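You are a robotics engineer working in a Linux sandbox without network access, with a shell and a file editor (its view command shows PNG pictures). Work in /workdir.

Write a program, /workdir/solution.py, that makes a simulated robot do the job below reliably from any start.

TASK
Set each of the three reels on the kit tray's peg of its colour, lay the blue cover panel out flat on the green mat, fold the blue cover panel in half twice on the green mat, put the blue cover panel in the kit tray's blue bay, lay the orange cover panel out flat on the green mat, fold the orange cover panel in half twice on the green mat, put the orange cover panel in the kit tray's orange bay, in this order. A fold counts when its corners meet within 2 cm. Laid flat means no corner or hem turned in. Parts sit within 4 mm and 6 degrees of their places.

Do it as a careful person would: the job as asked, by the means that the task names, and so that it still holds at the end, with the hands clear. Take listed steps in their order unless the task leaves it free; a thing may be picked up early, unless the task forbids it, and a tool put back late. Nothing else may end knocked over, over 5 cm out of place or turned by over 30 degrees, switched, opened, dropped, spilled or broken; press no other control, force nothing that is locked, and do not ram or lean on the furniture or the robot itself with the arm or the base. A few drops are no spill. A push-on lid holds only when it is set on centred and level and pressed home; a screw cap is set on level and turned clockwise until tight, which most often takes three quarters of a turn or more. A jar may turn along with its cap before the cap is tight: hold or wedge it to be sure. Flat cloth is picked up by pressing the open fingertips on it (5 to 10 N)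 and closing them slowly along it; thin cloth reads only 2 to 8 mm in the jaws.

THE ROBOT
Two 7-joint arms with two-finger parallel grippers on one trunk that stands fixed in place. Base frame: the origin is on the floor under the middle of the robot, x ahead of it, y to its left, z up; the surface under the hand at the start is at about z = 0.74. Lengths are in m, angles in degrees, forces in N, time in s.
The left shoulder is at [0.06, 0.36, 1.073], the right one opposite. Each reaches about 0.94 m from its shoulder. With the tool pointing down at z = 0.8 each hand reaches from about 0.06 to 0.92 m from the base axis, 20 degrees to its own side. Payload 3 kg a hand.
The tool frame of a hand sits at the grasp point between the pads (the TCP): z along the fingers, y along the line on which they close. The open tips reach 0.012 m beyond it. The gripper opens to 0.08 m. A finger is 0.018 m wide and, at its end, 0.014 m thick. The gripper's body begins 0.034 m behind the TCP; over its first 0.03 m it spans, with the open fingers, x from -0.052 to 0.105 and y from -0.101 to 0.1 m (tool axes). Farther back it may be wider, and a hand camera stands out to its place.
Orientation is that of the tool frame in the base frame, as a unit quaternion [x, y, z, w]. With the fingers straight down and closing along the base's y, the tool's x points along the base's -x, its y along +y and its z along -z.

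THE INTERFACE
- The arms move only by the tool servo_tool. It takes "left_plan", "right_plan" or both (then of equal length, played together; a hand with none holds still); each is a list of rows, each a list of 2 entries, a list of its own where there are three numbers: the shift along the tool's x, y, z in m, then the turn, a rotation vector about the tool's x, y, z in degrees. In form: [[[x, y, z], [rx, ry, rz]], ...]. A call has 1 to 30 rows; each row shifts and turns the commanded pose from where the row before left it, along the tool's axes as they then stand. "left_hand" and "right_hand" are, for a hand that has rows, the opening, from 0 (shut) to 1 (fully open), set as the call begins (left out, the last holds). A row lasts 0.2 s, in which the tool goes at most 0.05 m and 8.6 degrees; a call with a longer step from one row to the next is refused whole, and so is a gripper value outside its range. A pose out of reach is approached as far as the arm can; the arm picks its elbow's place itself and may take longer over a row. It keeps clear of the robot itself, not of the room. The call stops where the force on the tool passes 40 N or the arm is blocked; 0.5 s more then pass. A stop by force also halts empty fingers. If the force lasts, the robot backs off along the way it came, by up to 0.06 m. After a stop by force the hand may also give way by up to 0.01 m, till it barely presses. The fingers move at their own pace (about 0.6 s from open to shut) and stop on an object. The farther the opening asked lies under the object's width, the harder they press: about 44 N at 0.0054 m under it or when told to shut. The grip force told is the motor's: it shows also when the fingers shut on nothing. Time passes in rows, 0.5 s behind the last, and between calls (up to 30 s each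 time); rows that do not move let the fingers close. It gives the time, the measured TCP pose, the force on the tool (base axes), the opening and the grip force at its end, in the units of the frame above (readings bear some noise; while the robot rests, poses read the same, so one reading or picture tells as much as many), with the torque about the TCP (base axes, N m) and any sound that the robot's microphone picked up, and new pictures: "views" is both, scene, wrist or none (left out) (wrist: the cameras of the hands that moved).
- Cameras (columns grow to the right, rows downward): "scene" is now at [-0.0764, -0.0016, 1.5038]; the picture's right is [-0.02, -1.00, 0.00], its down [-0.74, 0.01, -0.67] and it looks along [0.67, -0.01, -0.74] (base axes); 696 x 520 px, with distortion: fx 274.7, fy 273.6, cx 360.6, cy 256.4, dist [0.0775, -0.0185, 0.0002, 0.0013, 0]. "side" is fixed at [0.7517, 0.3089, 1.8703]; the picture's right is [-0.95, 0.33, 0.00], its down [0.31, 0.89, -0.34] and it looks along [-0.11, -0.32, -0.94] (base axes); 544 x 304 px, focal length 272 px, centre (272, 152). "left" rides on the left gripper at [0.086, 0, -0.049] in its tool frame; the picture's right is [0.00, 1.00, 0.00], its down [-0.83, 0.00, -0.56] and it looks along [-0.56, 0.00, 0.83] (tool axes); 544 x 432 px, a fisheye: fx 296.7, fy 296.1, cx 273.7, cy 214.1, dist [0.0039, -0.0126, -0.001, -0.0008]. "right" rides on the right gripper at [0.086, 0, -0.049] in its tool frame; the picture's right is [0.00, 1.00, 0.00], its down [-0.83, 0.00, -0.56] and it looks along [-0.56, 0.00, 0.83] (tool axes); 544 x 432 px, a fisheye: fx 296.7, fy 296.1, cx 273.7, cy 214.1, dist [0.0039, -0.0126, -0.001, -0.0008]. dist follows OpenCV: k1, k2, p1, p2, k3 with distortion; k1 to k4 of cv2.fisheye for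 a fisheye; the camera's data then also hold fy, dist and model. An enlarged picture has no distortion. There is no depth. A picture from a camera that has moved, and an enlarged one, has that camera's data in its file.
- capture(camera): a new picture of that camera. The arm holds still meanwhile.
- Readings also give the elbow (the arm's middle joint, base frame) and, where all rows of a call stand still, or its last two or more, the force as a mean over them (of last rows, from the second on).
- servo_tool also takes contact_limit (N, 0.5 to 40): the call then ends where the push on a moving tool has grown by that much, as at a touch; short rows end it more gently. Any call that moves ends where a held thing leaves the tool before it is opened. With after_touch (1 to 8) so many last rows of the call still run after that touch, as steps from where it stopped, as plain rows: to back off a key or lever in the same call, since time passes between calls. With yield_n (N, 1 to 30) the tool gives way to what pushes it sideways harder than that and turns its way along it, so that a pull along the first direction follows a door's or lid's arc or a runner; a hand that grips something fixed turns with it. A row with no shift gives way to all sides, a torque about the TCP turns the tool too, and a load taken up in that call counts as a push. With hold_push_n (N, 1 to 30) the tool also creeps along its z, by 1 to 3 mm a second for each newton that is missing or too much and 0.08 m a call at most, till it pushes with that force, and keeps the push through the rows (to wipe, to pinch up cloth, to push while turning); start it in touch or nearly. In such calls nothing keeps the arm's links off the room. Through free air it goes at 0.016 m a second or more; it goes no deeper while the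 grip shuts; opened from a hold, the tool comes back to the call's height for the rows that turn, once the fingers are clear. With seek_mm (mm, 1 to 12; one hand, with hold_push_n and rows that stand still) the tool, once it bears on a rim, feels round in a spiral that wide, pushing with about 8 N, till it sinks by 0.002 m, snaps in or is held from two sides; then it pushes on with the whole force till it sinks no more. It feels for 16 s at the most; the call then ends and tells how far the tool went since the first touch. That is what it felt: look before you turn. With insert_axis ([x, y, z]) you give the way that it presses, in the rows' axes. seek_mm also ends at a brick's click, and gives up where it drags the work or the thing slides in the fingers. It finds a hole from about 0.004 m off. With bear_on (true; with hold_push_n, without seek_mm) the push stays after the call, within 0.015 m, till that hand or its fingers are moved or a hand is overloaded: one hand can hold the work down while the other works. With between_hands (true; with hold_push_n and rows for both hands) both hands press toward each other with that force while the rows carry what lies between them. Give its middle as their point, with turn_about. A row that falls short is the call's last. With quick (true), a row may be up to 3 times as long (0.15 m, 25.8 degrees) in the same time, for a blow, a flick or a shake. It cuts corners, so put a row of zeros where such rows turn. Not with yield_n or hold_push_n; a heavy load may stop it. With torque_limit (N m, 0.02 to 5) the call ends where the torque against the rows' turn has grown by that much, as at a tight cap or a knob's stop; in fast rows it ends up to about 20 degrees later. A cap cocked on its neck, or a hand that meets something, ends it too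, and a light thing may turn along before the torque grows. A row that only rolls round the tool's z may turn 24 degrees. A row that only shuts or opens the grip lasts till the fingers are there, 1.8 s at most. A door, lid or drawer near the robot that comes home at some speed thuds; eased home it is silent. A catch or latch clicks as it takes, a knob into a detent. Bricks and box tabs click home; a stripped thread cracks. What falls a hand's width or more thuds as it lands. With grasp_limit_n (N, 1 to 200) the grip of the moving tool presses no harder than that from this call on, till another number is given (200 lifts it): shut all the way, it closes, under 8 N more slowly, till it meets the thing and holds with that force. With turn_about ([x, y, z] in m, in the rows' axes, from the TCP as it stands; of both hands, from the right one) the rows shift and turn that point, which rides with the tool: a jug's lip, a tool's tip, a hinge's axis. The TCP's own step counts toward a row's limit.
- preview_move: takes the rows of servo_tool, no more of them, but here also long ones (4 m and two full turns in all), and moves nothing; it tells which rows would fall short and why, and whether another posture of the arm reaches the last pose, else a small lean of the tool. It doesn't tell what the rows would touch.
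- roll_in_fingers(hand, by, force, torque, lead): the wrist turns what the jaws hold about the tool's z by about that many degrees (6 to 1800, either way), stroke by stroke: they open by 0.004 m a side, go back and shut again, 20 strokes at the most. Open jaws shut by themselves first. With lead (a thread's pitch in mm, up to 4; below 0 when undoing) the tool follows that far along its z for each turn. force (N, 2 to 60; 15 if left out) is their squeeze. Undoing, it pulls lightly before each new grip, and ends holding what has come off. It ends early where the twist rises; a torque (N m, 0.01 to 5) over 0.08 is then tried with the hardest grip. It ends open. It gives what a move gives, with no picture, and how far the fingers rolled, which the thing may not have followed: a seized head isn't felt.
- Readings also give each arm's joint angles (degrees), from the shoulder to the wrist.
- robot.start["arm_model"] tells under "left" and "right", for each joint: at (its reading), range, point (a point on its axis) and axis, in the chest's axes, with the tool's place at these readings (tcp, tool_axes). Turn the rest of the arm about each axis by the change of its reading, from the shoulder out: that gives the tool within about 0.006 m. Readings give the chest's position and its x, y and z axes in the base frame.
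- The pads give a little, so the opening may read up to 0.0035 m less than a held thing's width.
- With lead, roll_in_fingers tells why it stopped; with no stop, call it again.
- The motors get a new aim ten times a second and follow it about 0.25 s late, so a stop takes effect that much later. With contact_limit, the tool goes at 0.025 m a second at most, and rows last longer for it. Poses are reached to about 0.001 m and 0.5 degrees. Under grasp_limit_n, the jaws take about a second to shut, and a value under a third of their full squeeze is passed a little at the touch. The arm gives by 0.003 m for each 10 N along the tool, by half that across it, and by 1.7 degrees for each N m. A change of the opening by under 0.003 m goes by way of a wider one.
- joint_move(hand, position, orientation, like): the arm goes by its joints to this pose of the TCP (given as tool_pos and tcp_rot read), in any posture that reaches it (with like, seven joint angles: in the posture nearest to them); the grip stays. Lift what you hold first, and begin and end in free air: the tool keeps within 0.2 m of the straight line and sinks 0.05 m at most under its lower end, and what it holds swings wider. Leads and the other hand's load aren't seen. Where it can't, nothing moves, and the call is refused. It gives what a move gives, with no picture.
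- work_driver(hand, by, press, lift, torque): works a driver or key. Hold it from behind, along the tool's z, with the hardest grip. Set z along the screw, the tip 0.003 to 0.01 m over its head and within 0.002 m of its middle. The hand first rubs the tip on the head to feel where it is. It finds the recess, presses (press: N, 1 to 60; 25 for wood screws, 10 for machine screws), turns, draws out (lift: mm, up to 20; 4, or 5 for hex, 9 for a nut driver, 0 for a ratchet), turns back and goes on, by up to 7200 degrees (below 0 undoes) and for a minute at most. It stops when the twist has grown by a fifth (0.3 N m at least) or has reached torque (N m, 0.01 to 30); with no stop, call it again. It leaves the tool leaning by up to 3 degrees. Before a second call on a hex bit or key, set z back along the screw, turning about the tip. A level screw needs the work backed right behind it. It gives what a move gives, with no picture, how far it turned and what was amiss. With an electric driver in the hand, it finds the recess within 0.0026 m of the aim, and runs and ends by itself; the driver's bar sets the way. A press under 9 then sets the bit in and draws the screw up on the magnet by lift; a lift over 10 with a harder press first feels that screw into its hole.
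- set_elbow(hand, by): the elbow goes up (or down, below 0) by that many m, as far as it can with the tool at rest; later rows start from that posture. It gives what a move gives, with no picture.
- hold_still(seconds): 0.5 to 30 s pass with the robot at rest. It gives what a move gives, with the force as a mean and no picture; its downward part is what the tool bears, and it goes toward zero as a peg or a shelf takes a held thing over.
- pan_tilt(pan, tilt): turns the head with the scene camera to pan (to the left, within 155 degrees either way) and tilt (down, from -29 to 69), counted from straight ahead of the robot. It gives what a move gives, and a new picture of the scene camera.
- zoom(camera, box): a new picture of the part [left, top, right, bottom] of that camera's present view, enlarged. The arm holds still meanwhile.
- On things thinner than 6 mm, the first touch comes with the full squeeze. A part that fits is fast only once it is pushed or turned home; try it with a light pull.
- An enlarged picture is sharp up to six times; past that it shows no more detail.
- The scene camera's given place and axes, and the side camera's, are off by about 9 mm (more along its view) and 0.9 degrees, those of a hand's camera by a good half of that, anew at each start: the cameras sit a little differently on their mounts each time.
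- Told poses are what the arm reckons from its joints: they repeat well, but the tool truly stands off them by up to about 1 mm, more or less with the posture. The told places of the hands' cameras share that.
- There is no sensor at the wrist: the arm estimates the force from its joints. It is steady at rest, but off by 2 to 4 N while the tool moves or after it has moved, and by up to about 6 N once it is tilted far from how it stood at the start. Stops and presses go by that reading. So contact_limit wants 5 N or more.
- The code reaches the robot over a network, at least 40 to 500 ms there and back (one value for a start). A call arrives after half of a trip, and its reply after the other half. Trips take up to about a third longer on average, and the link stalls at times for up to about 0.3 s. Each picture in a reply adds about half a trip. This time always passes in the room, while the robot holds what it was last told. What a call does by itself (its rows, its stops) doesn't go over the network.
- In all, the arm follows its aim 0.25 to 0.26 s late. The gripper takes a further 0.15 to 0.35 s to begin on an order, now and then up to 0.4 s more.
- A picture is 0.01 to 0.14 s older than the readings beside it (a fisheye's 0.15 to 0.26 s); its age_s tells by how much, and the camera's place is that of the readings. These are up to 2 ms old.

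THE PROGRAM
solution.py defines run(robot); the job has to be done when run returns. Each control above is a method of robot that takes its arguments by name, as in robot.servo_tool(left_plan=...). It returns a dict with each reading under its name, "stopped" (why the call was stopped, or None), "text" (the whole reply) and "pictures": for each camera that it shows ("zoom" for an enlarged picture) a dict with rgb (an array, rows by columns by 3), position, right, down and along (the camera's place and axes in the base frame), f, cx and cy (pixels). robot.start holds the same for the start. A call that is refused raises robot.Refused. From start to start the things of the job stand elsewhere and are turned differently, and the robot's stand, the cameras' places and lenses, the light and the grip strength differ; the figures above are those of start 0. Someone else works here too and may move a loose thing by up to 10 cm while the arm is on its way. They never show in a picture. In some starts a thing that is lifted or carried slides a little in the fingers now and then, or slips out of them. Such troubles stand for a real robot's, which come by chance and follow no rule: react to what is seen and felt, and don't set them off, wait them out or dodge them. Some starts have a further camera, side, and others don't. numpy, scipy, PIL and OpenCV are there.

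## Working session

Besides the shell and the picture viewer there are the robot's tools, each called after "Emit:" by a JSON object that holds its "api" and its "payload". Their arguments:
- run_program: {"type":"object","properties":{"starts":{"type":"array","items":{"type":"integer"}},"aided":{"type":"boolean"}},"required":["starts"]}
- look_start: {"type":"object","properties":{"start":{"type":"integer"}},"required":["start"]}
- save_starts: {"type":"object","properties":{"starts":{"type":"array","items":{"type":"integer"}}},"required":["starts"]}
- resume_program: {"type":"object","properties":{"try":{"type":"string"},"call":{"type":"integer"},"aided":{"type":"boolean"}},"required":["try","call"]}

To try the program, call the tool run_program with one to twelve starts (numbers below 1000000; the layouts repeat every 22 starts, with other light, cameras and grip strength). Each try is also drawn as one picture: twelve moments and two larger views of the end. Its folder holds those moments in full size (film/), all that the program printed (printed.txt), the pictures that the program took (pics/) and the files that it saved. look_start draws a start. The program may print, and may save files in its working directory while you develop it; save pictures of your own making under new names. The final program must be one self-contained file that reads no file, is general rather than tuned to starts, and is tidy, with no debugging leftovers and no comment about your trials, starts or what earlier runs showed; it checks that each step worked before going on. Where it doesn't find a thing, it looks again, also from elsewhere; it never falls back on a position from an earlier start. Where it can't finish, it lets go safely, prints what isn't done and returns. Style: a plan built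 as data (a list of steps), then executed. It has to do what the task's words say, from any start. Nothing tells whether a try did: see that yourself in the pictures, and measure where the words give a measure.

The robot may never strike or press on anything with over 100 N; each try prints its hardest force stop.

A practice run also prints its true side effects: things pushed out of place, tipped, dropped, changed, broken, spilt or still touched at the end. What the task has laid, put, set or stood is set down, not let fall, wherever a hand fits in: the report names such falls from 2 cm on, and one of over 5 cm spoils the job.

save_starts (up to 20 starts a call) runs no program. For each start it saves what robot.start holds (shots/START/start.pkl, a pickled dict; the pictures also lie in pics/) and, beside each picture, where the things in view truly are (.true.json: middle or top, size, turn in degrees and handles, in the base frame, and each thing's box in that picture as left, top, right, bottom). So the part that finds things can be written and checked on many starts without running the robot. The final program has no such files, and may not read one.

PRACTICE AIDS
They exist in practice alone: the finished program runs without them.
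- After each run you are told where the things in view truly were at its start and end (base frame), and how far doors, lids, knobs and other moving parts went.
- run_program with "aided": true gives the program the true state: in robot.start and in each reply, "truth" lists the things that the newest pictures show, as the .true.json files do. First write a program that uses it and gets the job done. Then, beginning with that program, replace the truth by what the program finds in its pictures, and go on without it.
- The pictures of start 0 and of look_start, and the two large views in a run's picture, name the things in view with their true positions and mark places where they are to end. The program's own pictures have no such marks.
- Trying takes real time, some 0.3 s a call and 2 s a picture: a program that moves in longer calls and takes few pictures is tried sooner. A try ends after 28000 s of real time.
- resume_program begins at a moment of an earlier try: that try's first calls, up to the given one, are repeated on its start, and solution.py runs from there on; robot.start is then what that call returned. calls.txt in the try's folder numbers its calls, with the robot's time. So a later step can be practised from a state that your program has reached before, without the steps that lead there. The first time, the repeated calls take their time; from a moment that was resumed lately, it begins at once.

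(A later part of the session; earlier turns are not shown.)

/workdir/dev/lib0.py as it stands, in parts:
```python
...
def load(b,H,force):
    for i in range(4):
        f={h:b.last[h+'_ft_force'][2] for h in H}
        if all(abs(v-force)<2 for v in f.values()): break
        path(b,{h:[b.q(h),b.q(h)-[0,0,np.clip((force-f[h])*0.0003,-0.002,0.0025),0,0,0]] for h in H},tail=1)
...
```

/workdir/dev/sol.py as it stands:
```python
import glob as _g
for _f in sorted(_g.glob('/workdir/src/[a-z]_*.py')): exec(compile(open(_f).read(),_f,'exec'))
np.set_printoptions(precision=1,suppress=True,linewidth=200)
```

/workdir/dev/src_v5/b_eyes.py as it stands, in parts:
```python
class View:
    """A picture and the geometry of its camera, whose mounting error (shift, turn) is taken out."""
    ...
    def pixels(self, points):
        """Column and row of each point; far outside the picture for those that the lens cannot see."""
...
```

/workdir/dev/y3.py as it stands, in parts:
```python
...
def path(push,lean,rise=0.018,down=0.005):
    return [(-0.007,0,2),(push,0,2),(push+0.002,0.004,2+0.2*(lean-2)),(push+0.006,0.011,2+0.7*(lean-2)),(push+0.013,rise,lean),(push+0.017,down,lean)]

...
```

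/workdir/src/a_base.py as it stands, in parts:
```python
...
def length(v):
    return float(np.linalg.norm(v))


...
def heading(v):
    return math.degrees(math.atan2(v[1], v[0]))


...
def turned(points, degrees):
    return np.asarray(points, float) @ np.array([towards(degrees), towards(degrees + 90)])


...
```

View /workdir/dev/s.png

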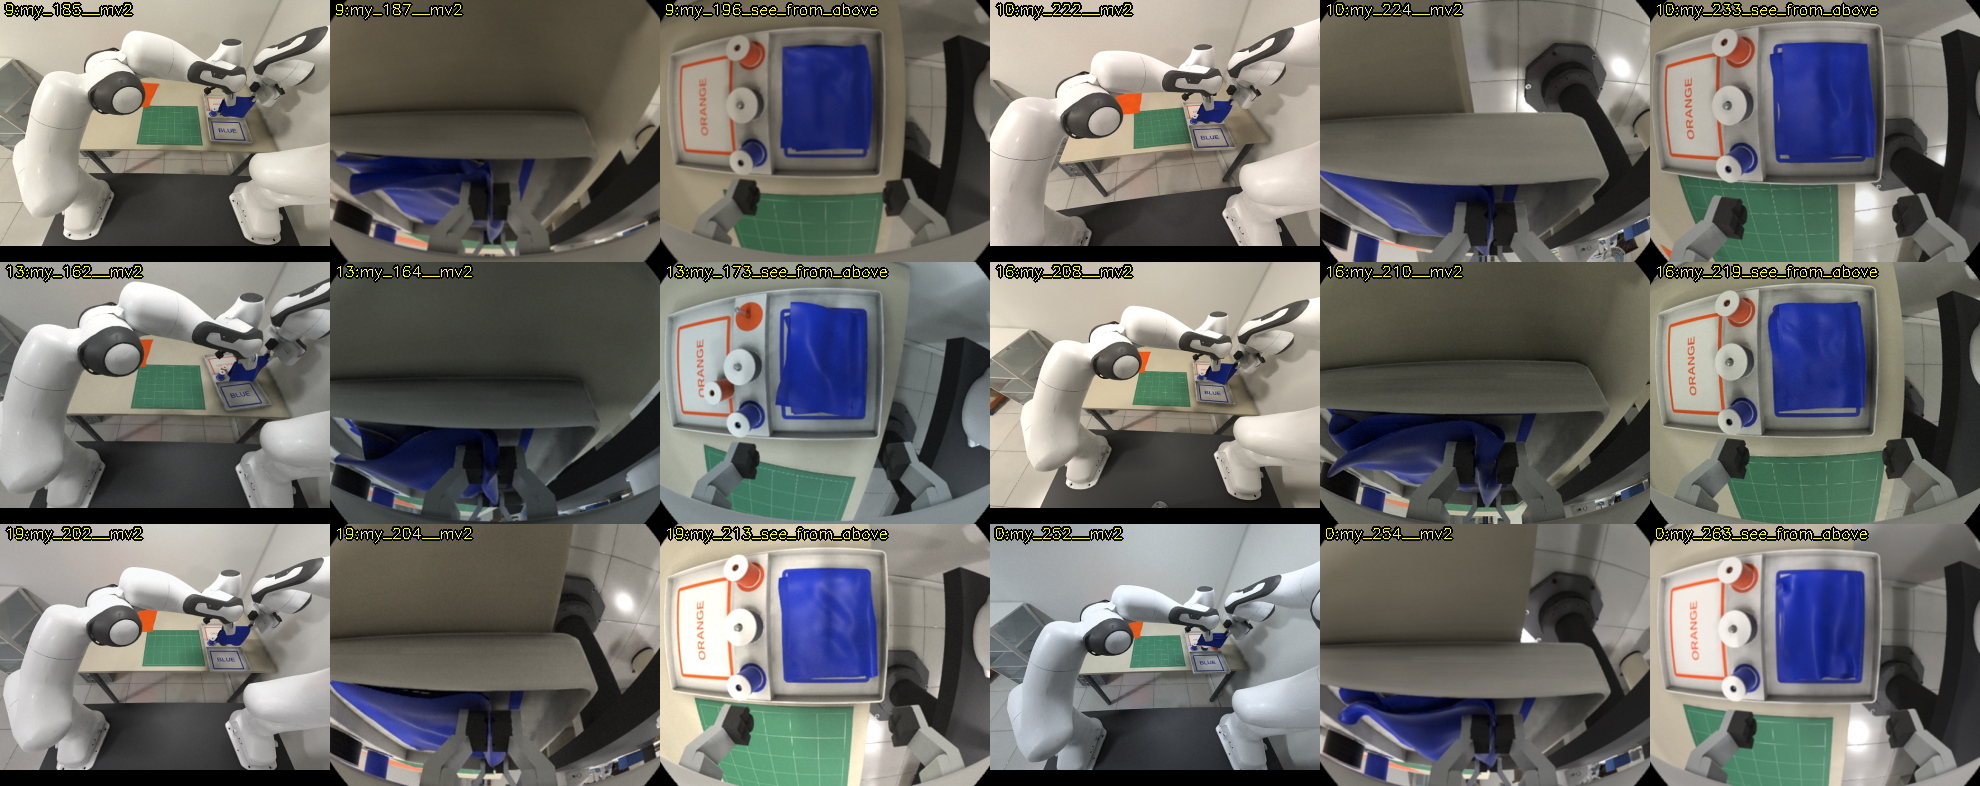

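```bash
cd /workdir && rm -f dev/s.png; cat > dev/t15.py <<'EOF'
import sys,pickle,glob; sys.path.insert(0,'dev')
exec(open('dev/sol.py').read())
ims=[]
for n in (0,9,10,13,16,19,21,4):
    L=pickle.load(open(f'runs/{sys.argv[1]}_start{n}/log.pkl','rb'))
    for e in L:
        if e['tag'][0] in('_mv2','_scooped'):
            T={t['name']:t for t in e['truth']}; l,r=np.array(e['state']['left_tool_pos']),np.array(e['state']['right_tool_pos']); yaw=heading(l-r)-90
            for col in ('blue','orange'):
                t=T.get(col+' cover panel')
                if not t or length(np.array(t['centre'])[:2]-(l+r)[:2]/2)>0.11: continue
                C=np.array(t['own_corners']); 
                if col=='orange': C=C[[2,3,0,1]]
                print(n,col[0],{'scene':'hang','right':'laid' if e['tag'][0]=='_mv2' else 'pick'}[e['cam']],' '.join('%4.0f,%3.0f,%4.0f'%tuple(1000*np.array([*turned(c[:2]-l[:2],-yaw),c[2]-l[2]])) +' |' for c in C))
                if e['cam']=='scene':
                    im=cv2.imread(f"runs/{sys.argv[1]}_start{n}/{e['file']}"); u,v=View(e['pic'],np.zeros(6)).pixels((l+r)/2-[0,0,.05]).astype(int)
                    ims.append(cv2.resize(im[v-45:v+45,u-50:u+50],(320,288),interpolation=cv2.INTER_CUBIC))
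ims+=[ims[0]*0]*(-len(ims)%6); cv2.imwrite('dev/s.png',np.vstack([np.hstack(ims[i:i+6]) for i in range(0,len(ims),6)]))
EOF
python3 dev/t15.py 075
```

```text
0 b pick  111, 27, -17 |   99, 17, -14 |   97, 16, -17 |  100, 14, -16 |
0 b hang   20, 24,-120 |   30, 18, -98 |    3, 24,-100 |   12, 18,-109 |
0 b laid  114, 23, -23 |   97, 14, -21 |   29,  5, -20 |  101, 14, -23 |
0 o pick  131,  4, -16 |  104,  1,  -8 |  114, 11, -16 |  106,  8, -15 |
0 o hang   17,  7,-150 |   14,  9,-106 |   -7, 18,-133 |   -3, 14,-124 |
0 o laid  128,  6, -25 |  103,  2, -17 |   88, 24, -25 |   96, 13, -24 |
9 b pick  115, 16, -16 |   96, 12,  -8 |  107,  9, -16 |  102, 14, -15 |
9 b hang   16,  8,-137 |   18, 11,-107 |   -6, -0,-139 |    5, 16,-120 |
9 b laid  121,  9, -26 |   95, 10, -18 |  107, -2, -26 |  100, 11, -26 |
9 o pick  105, 18, -16 |   88,  8, -15 |  116, 14, -17 |  109, 12, -16 |
9 o hang   15, 13,-127 |   15,  9,-102 |   -7, 22,-139 |    3, 17,-121 |
9 o laid  106, 10, -21 |   92,  3, -21 |   98, 22, -23 |   93, 16, -22 |
10 b pick  119, 20, -16 |  105, 16, -13 |  113, 16, -17 |  104, 21, -16 |
10 b hang    7, 13,-139 |   29, 18,-105 |  -12, 24,-128 |   -1, 26,-118 |
10 b laid  121, 15, -21 |  103, 14, -18 |   96, 25, -20 |   96, 26, -18 |
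10 o pick  107,  3, -14 |   98, -3, -13 |  111, 16, -16 |  107, 10, -15 |
10 o hang   20,  1,-123 |   19, -1,-106 |    5,  8,-140 |   19, 13,-123 |
10 o laid  110,  2, -21 |   96, -2, -19 |  114,  5, -23 |  109, 10, -22 |
13 b pick  117, 11, -15 |   96, 10, -14 |  110,  8, -16 |  104, 10, -15 |
13 b hang   28, 11,-135 |   23,  7,-107 |  -16, 14,-140 |   12, 18,-120 |
13 b laid  119,  4, -23 |   94,  5, -21 |   98, 14, -23 |   92, 16, -21 |
13 o pick  108,  8, -17 |  101,  4, -16 |  120, 12, -18 |  117,  6, -17 |
13 o hang   13,  5,-130 |   33,  6,-105 |  -13, 15,-146 |   12, 13,-130 |
13 o laid  106, -1, -22 |  100,-11, -21 |  105, 14, -23 |   97,  8, -22 |
16 b pick  110, 16, -15 |   95,  9, -13 |  105,  9, -15 |   97, 11, -14 |
16 b hang   13, 15,-130 |   20,  9,-104 |   -3, -3,-142 |    9, 18,-121 |
16 b laid  110, 16, -22 |   92, 11, -21 |  105, -9, -23 |   99, 13, -23 |
19 b pick  122, 13, -15 |  106, 10, -11 |  107, 13, -16 |  107, 16, -15 |
19 b hang   17, 14,-136 |   36, 12,-109 |   -1, 19,-134 |   10, 25,-128 |
19 b laid  119, 20, -24 |  103, 16, -20 |   97, 19, -24 |  108, 24, -24 |
19 o pick  107,  6, -13 |   97, -2, -13 |  111,  6, -15 |  104,  5, -14 |
19 o hang   14,  6,-121 |   16,  6,-102 |    6,  9,-137 |   13,  8,-121 |
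19 o laid  107,  7, -22 |   91,  4, -21 |  106,  9, -23 |   97,  9, -22 |
21 b pick  108,  9, -16 |   93,  8, -14 |   98,  4, -16 |   92, 14, -15 |
21 b hang   18,-25,-144 |   25,  4,-104 |    4,-33,-148 |    5,-21,-142 |
21 b laid  122,-26, -13 |   97,  3, -12 |  102,-33, -22 |  121,-20, -11 |
21 o pick  106,  6, -14 |   97,  7, -12 |  111, 10, -16 |  105,  5, -15 |
21 o hang   13,  5,-125 |   16, 12,-104 |   -3,  7,-141 |    3, 10,-125 |
21 o laid  111,  0, -22 |   96,  6, -21 |  112,  5, -23 |  104,  3, -22 |
4 b pick   69,  9,  33 |  -26,-56,  15 |   91,  2, -16 |   67, 19, -12 |
4 b hang    5,  4,-139 |   12,-80,  -7 |   -4,-13,-143 |   -4, 22, -84 |
4 b laid  120,  7, -22 |   36,-75,  -5 |  112,-15, -22 |   64, 19, -18 |
4 o pick  111,  6, -14 |   95, -1, -13 |  111, 10, -15 |  106,  8, -14 |
4 o hang    2,  4,-126 |   17, -2,-107 |   -4, 19,-138 |   -2, 19,-124 |
4 o laid  112,  6, -22 |   96, -1, -20 |  115, 16, -23 |  105, 16, -22 |
```

View /workdir/dev/s.png

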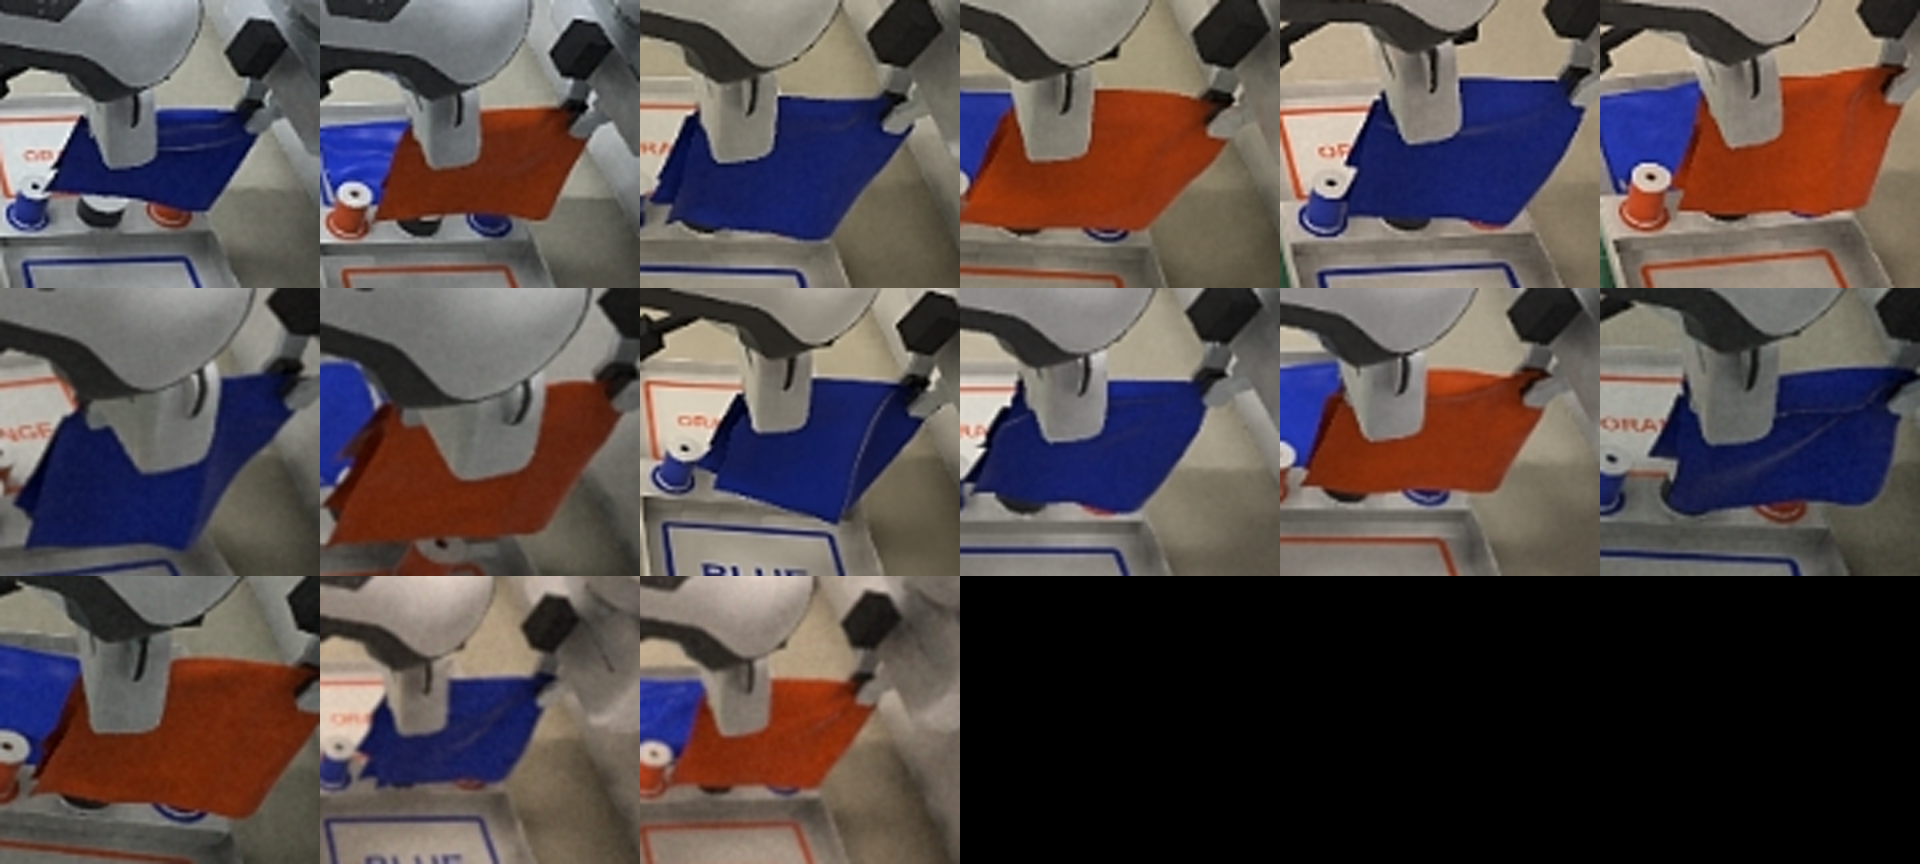

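```bash
cd /workdir && cl() { sed -E 's/^\[([0-9]+) t[0-9]+ w[0-9]+\] (>> )?/\1 /' ; }; for n in 1 6; do echo "== $n"; sed -n '/fold1/,$p' runs/075_start$n/trace.txt | cl | grep -E "jm|SHORT|MOVE|REF" | head -5 | sed -E 's/time_s.*left_joint/ left_joint/' | cut -c1-420; done; for n in 2 4 21; do echo "== $n"; sed -n '/lay the blue/,/fold1/p' runs/075_start$n/trace.txt | cl | grep -E "jm|STOP|press|pinch|gather" | head -16 | cut -c1-200; done
```

```text
== 1
147 REFUSED joint_move right joint_move was refused: it found no way there; nothing moved
149 jm l [-52, 36, 83, 158, -90, 28, 21] [0.2431, 0.461, 1.324] err -0,0,0
151 SHORT _move2 ached as far as the arm can: row 1 (row 1: the arm would meet the robot's body; short by 0.004 m and 1.0 degrees) right_tool_pos: [0.2659, -0.1281, 0.7494] right_tcp_rot: [0.695, -0.685, 0.059, -0.211
151 MOVE the left hand fell short of [ 2.88e-01  1.80e-02  7.78e-01 -9.00e+01 -1.30e+01 -2.20e+01] l:-189,156,8 y-87 r0.39 F-0 w79.8 r:-175,7,7 y88 r0.31 F-3 w79.8  left_joint angles: [-13.8, 48.4, 59.8, 152.2, -126.2, 49.4, 62.5] left_elbow: [0.3331, 0.3543, 1.2521] left hand out of reach, approached as far as the arm can: row 1 (row 1: the arm would meet the robot's bo [([-13.8, 48.4, 59.8, 152.2, -126.2, 49.4, 62.
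153 SHORT lift proached as far as the arm can: row 3 (row 3: the arm would meet the other arm; short by 0.006 m and 0.0 degrees) right_tool_pos: [0.2656, -0.128, 0.7494] right_tcp_rot: [0.695, -0.685, 0.059, -0.211]
== 6
164 REFUSED joint_move right joint_move was refused: it found no way there; nothing moved
166 jm l [-57, 36, 85, 160, -90, 28, 20] [0.233, 0.4731, 1.3262] err -0,-0,-0
167 SHORT _move2 r as the arm can: row 1 (row 1: the arm can't take that pose from this posture; short by 0.013 m and 2.0 degrees) left joints allow a turn about the tool's z of: [240.0, -90.0] right joints allow a tu
167 MOVE the left hand fell short of [ 2.52e-01  3.30e-02  7.49e-01 -9.00e+01 -1.30e+01 -2.20e+01] l:-135,106,106 y-88 r0.38 F1 w80.0 r:-125,-122,115 y88 r0.33 F4 w80.0  left_joint angles: [-50.0, 34.7, 81.5, 159.1, -98.2, 28.2, 30.0] left_elbow: [0.245, 0.4529, 1.326] right_tool_pos: [0.3139, -0.1558, 0.857] right_tcp_rot: [-0.694, 0.705, 0.014, 0.146] right_ft_force: [0.5, 0 [([-50.0, 34.7, 81.5, 159.1, -98.2, 28.2
170 jm r [1, -16, 0, 122, 0, 74, -70] [0.049, -0.3611, 1.3988] err 0,0,0
== 2
127 jm r [39, 36, 0, 96, 7, 54, -144] [0.2548, -0.2009, 1.281] err 0,-0,0
128 jm l [130, -36, -89, 155, -71, 44, -80] [0.243, 0.4481, 1.328] err -0,-0,0
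131 press l:-127,2,15 y-181 r0.39 F6 w39.4 r:123,-1,15 y179 r0.66 F6 w38.6 j6 [46, 44]
132 STOP pinch row 1 (left hand): the force on the tool passed its limit at 40 N (th l:-126,2,15 y-181 r0.39 F2 w35.5 r:122,-1,15 y179 r0.66 F0 w34.3
133 pinch TROUBLE the fingers did not get hold of the cloth l:-126,2,15 y-181 r0.39 F-0 w1.2 r:123,-1,15 y179 r0.66 F3 w0.0
140 jm r [13, -14, -1, 120, 0, 74, -57] [0.061, -0.3609, 1.4001] err 0,-0,0
141 jm l [-29, -12, -2, 120, 0, 72, -76] [0.0699, 0.369, 1.399] err 0,-0,-1
144 jm r [39, 36, 0, 96, 6, 54, -145] [0.2551, -0.201, 1.2808] err 0,-0,0
145 jm l [130, -37, -89, 155, -71, 44, -79] [0.2441, 0.449, 1.327] err 0,-0,-0
149 STOP sink row 1 (left hand): the force on the tool passed its limit at 40 N (th l:-127,2,15 y-180 r0.39 F1 w39.0 r:123,-1,15 y180 r0.66 F2 w39.0
151 STOP sink row 7 (left hand): the force on the tool passed its limit at 40 N (th l:-127,1,16 y-180 r0.39 F0 w39.0 r:123,-1,15 y180 r0.66 F1 w39.0
153 STOP sink row 7 (left hand): the force on the tool passed its limit at 40 N (th l:-127,0,15 y-180 r0.39 F2 w38.6 r:122,-1,15 y180 r0.66 F-1 w39.0
156 STOP sink row 1 (left hand): the force on the tool passed its limit at 40 N (th l:-127,1,15 y-180 r0.39 F1 w39.0 r:123,-2,15 y180 r0.66 F0 w39.0
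158 STOP sink row 7 (left hand): the force on the tool passed its limit at 40 N (th l:-126,0,15 y-180 r0.39 F-0 w39.0 r:122,-1,15 y180 r0.66 F2 w39.0
160 press l:-127,0,14 y-180 r0.39 F7 w38.6 r:123,-1,14 y180 r0.66 F7 w39.0 j6 [47, 44]
161 STOP pinch row 1 (left hand): the force on the tool passed its limit at 40 N (th l:-126,-0,14 y-181 r0.39 F4 w16.8 r:123,-2,14 y180 r0.66 F1 w20.3
== 4
147 jm r [31, 38, 2, 93, 4, 56, -149] [0.28, -0.2251, 1.2729] err 0,-0,0
148 jm l [-34, 39, 79, 142, -69, 47, -82] [0.281, 0.4092, 1.3088] err 1,0,-1
153 press l:-125,-4,14 y-180 r0.46 F2 w38.9 r:125,-7,14 y180 r0.67 F7 w38.9 j6 [42, 46]
155 pinch TROUBLE the fingers did not get hold of the cloth l:-124,-4,14 y-181 r0.46 F4 w5.3 r:125,-6,14 y180 r0.67 F8 w0.0
157 STOP recover row 1 (left hand): the force on the tool changed by as much as was as l:-125,-5,25 y-181 r0.46 F4 w5.3 r:125,-6,14 y180 r0.67 F4 w0.0
162 jm r [7, -16, 0, 122, 0, 74, -63] [0.0521, -0.3609, 1.399] err 1,0,-0
163 jm l [-25, -16, -1, 125, 0, 72, -71] [0.05, 0.3571, 1.399] err -1,0,0
166 jm r [31, 36, 2, 96, 3, 55, -152] [0.274, -0.2271, 1.2811] err 0,-0,0
167 jm l [-30, 40, 77, 140, -69, 48, -79] [0.2869, 0.3971, 1.3052] err 0,0,-1
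170 press l:-122,-20,14 y-177 r0.48 F6 w39.3 r:113,-9,14 y183 r0.65 F6 w38.9 j6 [44, 45]
172 pinch l:-123,-19,15 y-177 r0.48 F8 w2.0 r:113,-9,14 y182 r0.66 F6 w1.7
173 gather -6,-19 -3,16 -5,11 -7,-6 top 15
177 jm r [7, -16, 0, 121, 0, 74, -63] [0.0528, -0.361, 1.3999] err 0,0,1
178 jm l [-25, -17, -1, 125, 0, 71, -71] [0.0488, 0.356, 1.3989] err 1,-0,0
180 jm r [51, 18, 1, 112, -16, 71, -29] [0.1699, -0.2189, 1.3458] err 0,-0,0
== 21
111 jm r [33, 38, 2, 92, 4, 57, -149] [0.278, -0.2171, 1.2699] err 0,-1,0
112 jm l [-36, 38, 81, 144, -69, 47, -80] [0.2759, 0.414, 1.3121] err 0,1,-0
116 STOP sink row 4 (left hand): the force on the tool passed its limit at 40 N (th l:-133,5,15 y-179 r0.45 F-0 w38.6 r:116,11,15 y182 r0.67 F1 w38.6
119 STOP sink row 4 (left hand): the force on the tool passed its limit at 40 N (th l:-132,6,15 y-179 r0.45 F1 w38.2 r:117,11,15 y182 r0.67 F1 w38.6
122 press l:-133,6,14 y-179 r0.45 F9 w38.4 r:117,11,15 y182 r0.67 F8 w38.6 j6 [42, 47]
123 STOP pinch row 1 (left hand): the force on the tool passed its limit at 40 N (th l:-133,6,14 y-179 r0.45 F-3 w11.1 r:118,12,15 y181 r0.67 F2 w11.3
124 pinch TROUBLE the fingers did not get hold of the cloth l:-133,6,15 y-179 r0.45 F-3 w0.0 r:118,12,15 y181 r0.67 F4 w2.0
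131 jm r [8, -16, -1, 121, 0, 74, -63] [0.0519, -0.3618, 1.3991] err 1,-0,-1
132 jm l [-25, -17, -1, 125, 0, 72, -71] [0.0489, 0.357, 1.3991] err 0,-0,0
135 jm r [32, 40, 3, 89, 3, 58, -149] [0.2841, -0.216, 1.2631] err 0,-0,0
136 jm l [-36, 38, 81, 144, -69, 47, -80] [0.2751, 0.415, 1.3129] err 0,0,0
139 STOP sink row 7 (left hand): the force on the tool passed its limit at 40 N (th l:-132,7,16 y-178 r0.45 F-2 w39.1 r:124,15,14 y182 r0.68 F1 w38.9
142 STOP sink row 3 (left hand): the force on the tool passed its limit at 40 N (th l:-131,7,15 y-178 r0.45 F-2 w39.1 r:125,15,14 y182 r0.68 F2 w39.1
145 STOP sink row 1 (left hand): the force on the tool passed its limit at 40 N (th l:-132,7,15 y-178 r0.45 F-2 w39.1 r:125,14,14 y182 r0.68 F0 w39.1
147 STOP sink row 7 (left hand): the force on the tool passed its limit at 40 N (th l:-132,7,15 y-178 r0.45 F-1 w39.1 r:125,14,14 y182 r0.68 F2 w39.1
149 press l:-131,6,14 y-178 r0.45 F7 w38.9 r:125,14,14 y182 r0.68 F6 w38.9 j6 [42, 48]
```

```bash
cd /workdir && cl() { sed -E 's/^\[([0-9]+) t[0-9]+ w[0-9]+\] (>> )?/\1 /' ; }; echo "== 12"; grep -E "see orange|slid" runs/075_start12/trace.txt | cl | head -16 | cut -c1-170; for n in 16 9 21 13; do echo "== $n"; sed -n '/stowed/,$p' runs/075_start$n/trace.txt | cl | grep -E "stroke|tray|STOP|SHORT|REF" | head -14 | cut -c1-190; done; grep -h "SHORT" runs/075_start{0,1}/trace.txt | head -3 | cut -c1-300;  grep -h "MOVE the right" runs/075_start{0,1,6}/trace.txt | sed -E 's/.*(\[\(.*)/\1/'
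```

```text
== 12
64 see orange @177,366 yaw -9.3 size 296,347 area 0.985 diag 431,446 | F open 1.0 294,173,-2 338,511,-2 60,556,-1 16,218,-1 top1
70 slid l:374,258,13 y-189 r0.83 F0 w80.2
72 slide True to 300,300 0
73 see orange @275,330 yaw -16.2 size 306,340 area 0.943 diag 408,443 | F open 1.0 384,121,-2 436,459,-2 157,506,-1 117,199,-2 top27
79 slid l:345,181,13 y-192 r0.82 F4 w80.2
81 slide True to 289,295 4
82 see orange @299,314 yaw -22.0 size 323,342 area 0.927 diag 382,443 | F open 0.99 404,92,-2 451,430,-2 173,474,-1 150,203,-2 top21
89 slid r:60,235,11 y90 r0.71 F8 w80.2
91 slide True to -20,315 2
97 slid r:-3,-155,14 y90 r0.44 F7 w80.2
99 slide True to -12,-6 1
209 see orange @299,313 yaw -22.0 size 324,342 area 0.927 diag 381,443 | F open 0.99 404,92,-2 451,430,-2 173,474,-1 150,203,-2 top21
215 slid l:-129,405,11 y-0 r0.30 F7 w80.2
217 slide True to 0,405 22
218 see orange @-6,411 yaw -1.6 size 332,353 area 0.949 diag 380,447 | F open 1.0 184,240,-2 99,571,-2 -176,507,-1 -52,259,-2 top10
223 slid l:60,345,11 y-90 r0.50 F3 w79.8
== 16
221 stroke 0,-204 turn -177
228 STOP shift_tray row 29 (right hand): the force on the tool passed its limit at 62 N ( r:219,-188,29 y-42 r0.68 F-4 w13.7
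232 STOP travel ght hand): the held thing left the tool; the commanded pose is now th 
234 tray 156,-391 172 goal 80,-360 90
234 stroke 0,-204 turn -74
241 STOP shift_tray row 15 (right hand): the force on the tool passed its limit at 52 N ( r:250,-192,31 y137 r0.70 F-4 w9.6
246 tray 173,-382 157 goal 60,-380 98
246 stroke 116,115 turn -59
258 tray 84,-343 113 goal 60,-380 98
258 stroke 116,115 turn -15
270 tray 82,-348 112 goal 60,-380 98
270 stroke 116,115 turn -14
282 tray 81,-352 110 goal 60,-380 98
283 stroke 116,115 turn -12
== 9
198 stroke -116,-115 turn 90
210 tray 84,-389 -11 goal 60,-360 90
210 stroke 0,204 turn 50
222 tray 26,-381 25 goal 60,-360 90
222 stroke 116,-115 turn 65
234 tray 25,-366 83 goal 40,-380 90
262 STOP pinch row 1 (left hand): the force on the tool passed its limit at 40 N (th l:-151,-7,15 y-177 r0.45 F0 w1.8 r:99,4,15 y183 r0.65 F0 w1.8
273 REFUSED joint_move right joint_move was refused: it found no way there; nothing moved
291 REFUSED joint_move left joint_move was refused: it found no way there; nothing moved
297 stroke 116,-115 turn 7
309 tray 30,-362 85 goal 40,-370 90
309 stroke 116,-115 turn 5
321 tray 33,-357 87 goal 40,-360 90
340 STOP scoop row 1 (left hand): the held thing left the tool; the commanded pose i l:-44,26,16 y-84 r0.50 F1 w13.1 r:-30,-108,17 y97 r0.48 F0 w13.6
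== 21
234 stroke 0,204 turn 180
241 STOP shift_tray row 30 (right hand): the force on the tool passed its limit at 55 N ( r:-55,-188,31 y42 r0.42 F-2 w13.2
245 STOP travel ght hand): the held thing left the tool; the commanded pose is now th 
247 tray 90,-396 2 goal 80,-360 90
247 stroke 116,115 turn 88
259 tray 36,-394 78 goal 60,-370 90
295 STOP sink row 1 (left hand): the force on the tool passed its limit at 40 N (th l:-152,-14,15 y-177 r0.45 F-1 w39.1 r:97,0,15 y183 r0.65 F2 w38.8
299 STOP sink row 2 (left hand): the force on the tool passed its limit at 40 N (th l:-153,-13,15 y-177 r0.45 F2 w38.9 r:97,1,15 y183 r0.65 F0 w38.6
301 STOP sink row 7 (left hand): the force on the tool passed its limit at 40 N (th l:-152,-13,15 y-177 r0.45 F-1 w39.1 r:97,-0,15 y183 r0.65 F2 w38.6
315 REFUSED joint_move right joint_move was refused: it found no way there; nothing moved
339 stroke 0,-204 turn 12
351 tray 44,-373 86 goal 40,-390 90
370 STOP scoop row 1 (right hand): the held thing left the tool; the commanded pose  l:-33,27,16 y-84 r0.51 F0 w10.4 r:-19,-110,17 y95 r0.49 F2 w10.5
388 stroke 0,-204 turn 177
== 13
175 stroke 0,204 turn 85
182 STOP shift_tray row 11 (right hand): the force on the tool passed its limit at 40 N ( r:220,-249,31 y127 r0.66 F-2 w8.3
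188 tray 47,-366 290 goal 60,-370 90
188 stroke 0,204 turn 80
200 tray -33,-364 349 goal 40,-370 90
200 stroke 0,204 turn 55
207 STOP shift_tray row 13 (right hand): the force on the tool passed its limit at 42 N ( r:-151,-190,30 y40 r0.34 F-2 w10.4
212 tray -87,-385 18 goal 0,-400 98
212 stroke 116,-115 turn 80
224 tray -34,-388 81 goal 0,-420 98
233 SHORT lift as far as the arm can: row 2 (row 2: joint 4 at its end (1 is at the shoulder); short by 0.022 m and 0.0 degrees) right_tool_pos: [0.5303, -0.3037, 1.17] right_tcp_rot: [-0.57
254 STOP pinch row 1 (left hand): the force on the tool passed its limit at 40 N (th l:-149,-6,15 y-177 r0.45 F-0 w2.2 r:100,5,15 y183 r0.65 F1 w1.8
265 REFUSED joint_move right joint_move was refused: it found no way there; nothing moved
289 stroke 116,-115 turn 17
[68 t134 w221] SHORT _move2  reach, approached as far as the arm can: row 12 (row 12: the arm is stretched; short by 0.001 m and 7.0 degrees) right joints allow a turn about the tool's z of: [300.0, -30.0] chest position: [0.0, 
[53 t88 w179] SHORT _move2  reach, approached as far as the arm can: row 11 (row 11: the arm is stretched; short by 0.001 m and 5.0 degrees) right joints allow a turn about the tool's z of: [300.0, -40.0] chest position: [-0.00
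[151 t256 w659] SHORT _move2 ached as far as the arm can: row 1 (row 1: the arm would meet the robot's body; short by 0.004 m and 1.0 degrees) right_tool_pos: [0.2659, -0.1281, 0.7494] right_tcp_rot: [0.695, -0.685, 0.059, -0.211
[68 t134 w221] MOVE the right hand fell short of [ 7.11000e-01  2.00000e-03  7.79000e-01  2.09278e+02 -2.50000e+01
[53 t88 w179] MOVE the right hand fell short of [ 7.79000e-01 -1.17000e-01  7.70000e-01  1.91696e+02 -2.50000e+01
[49 t80 w154] MOVE the right hand fell short of [ 7.25000e-01  1.70000e-02  7.77000e-01  1.67053e+02 -2.50000e+01
```

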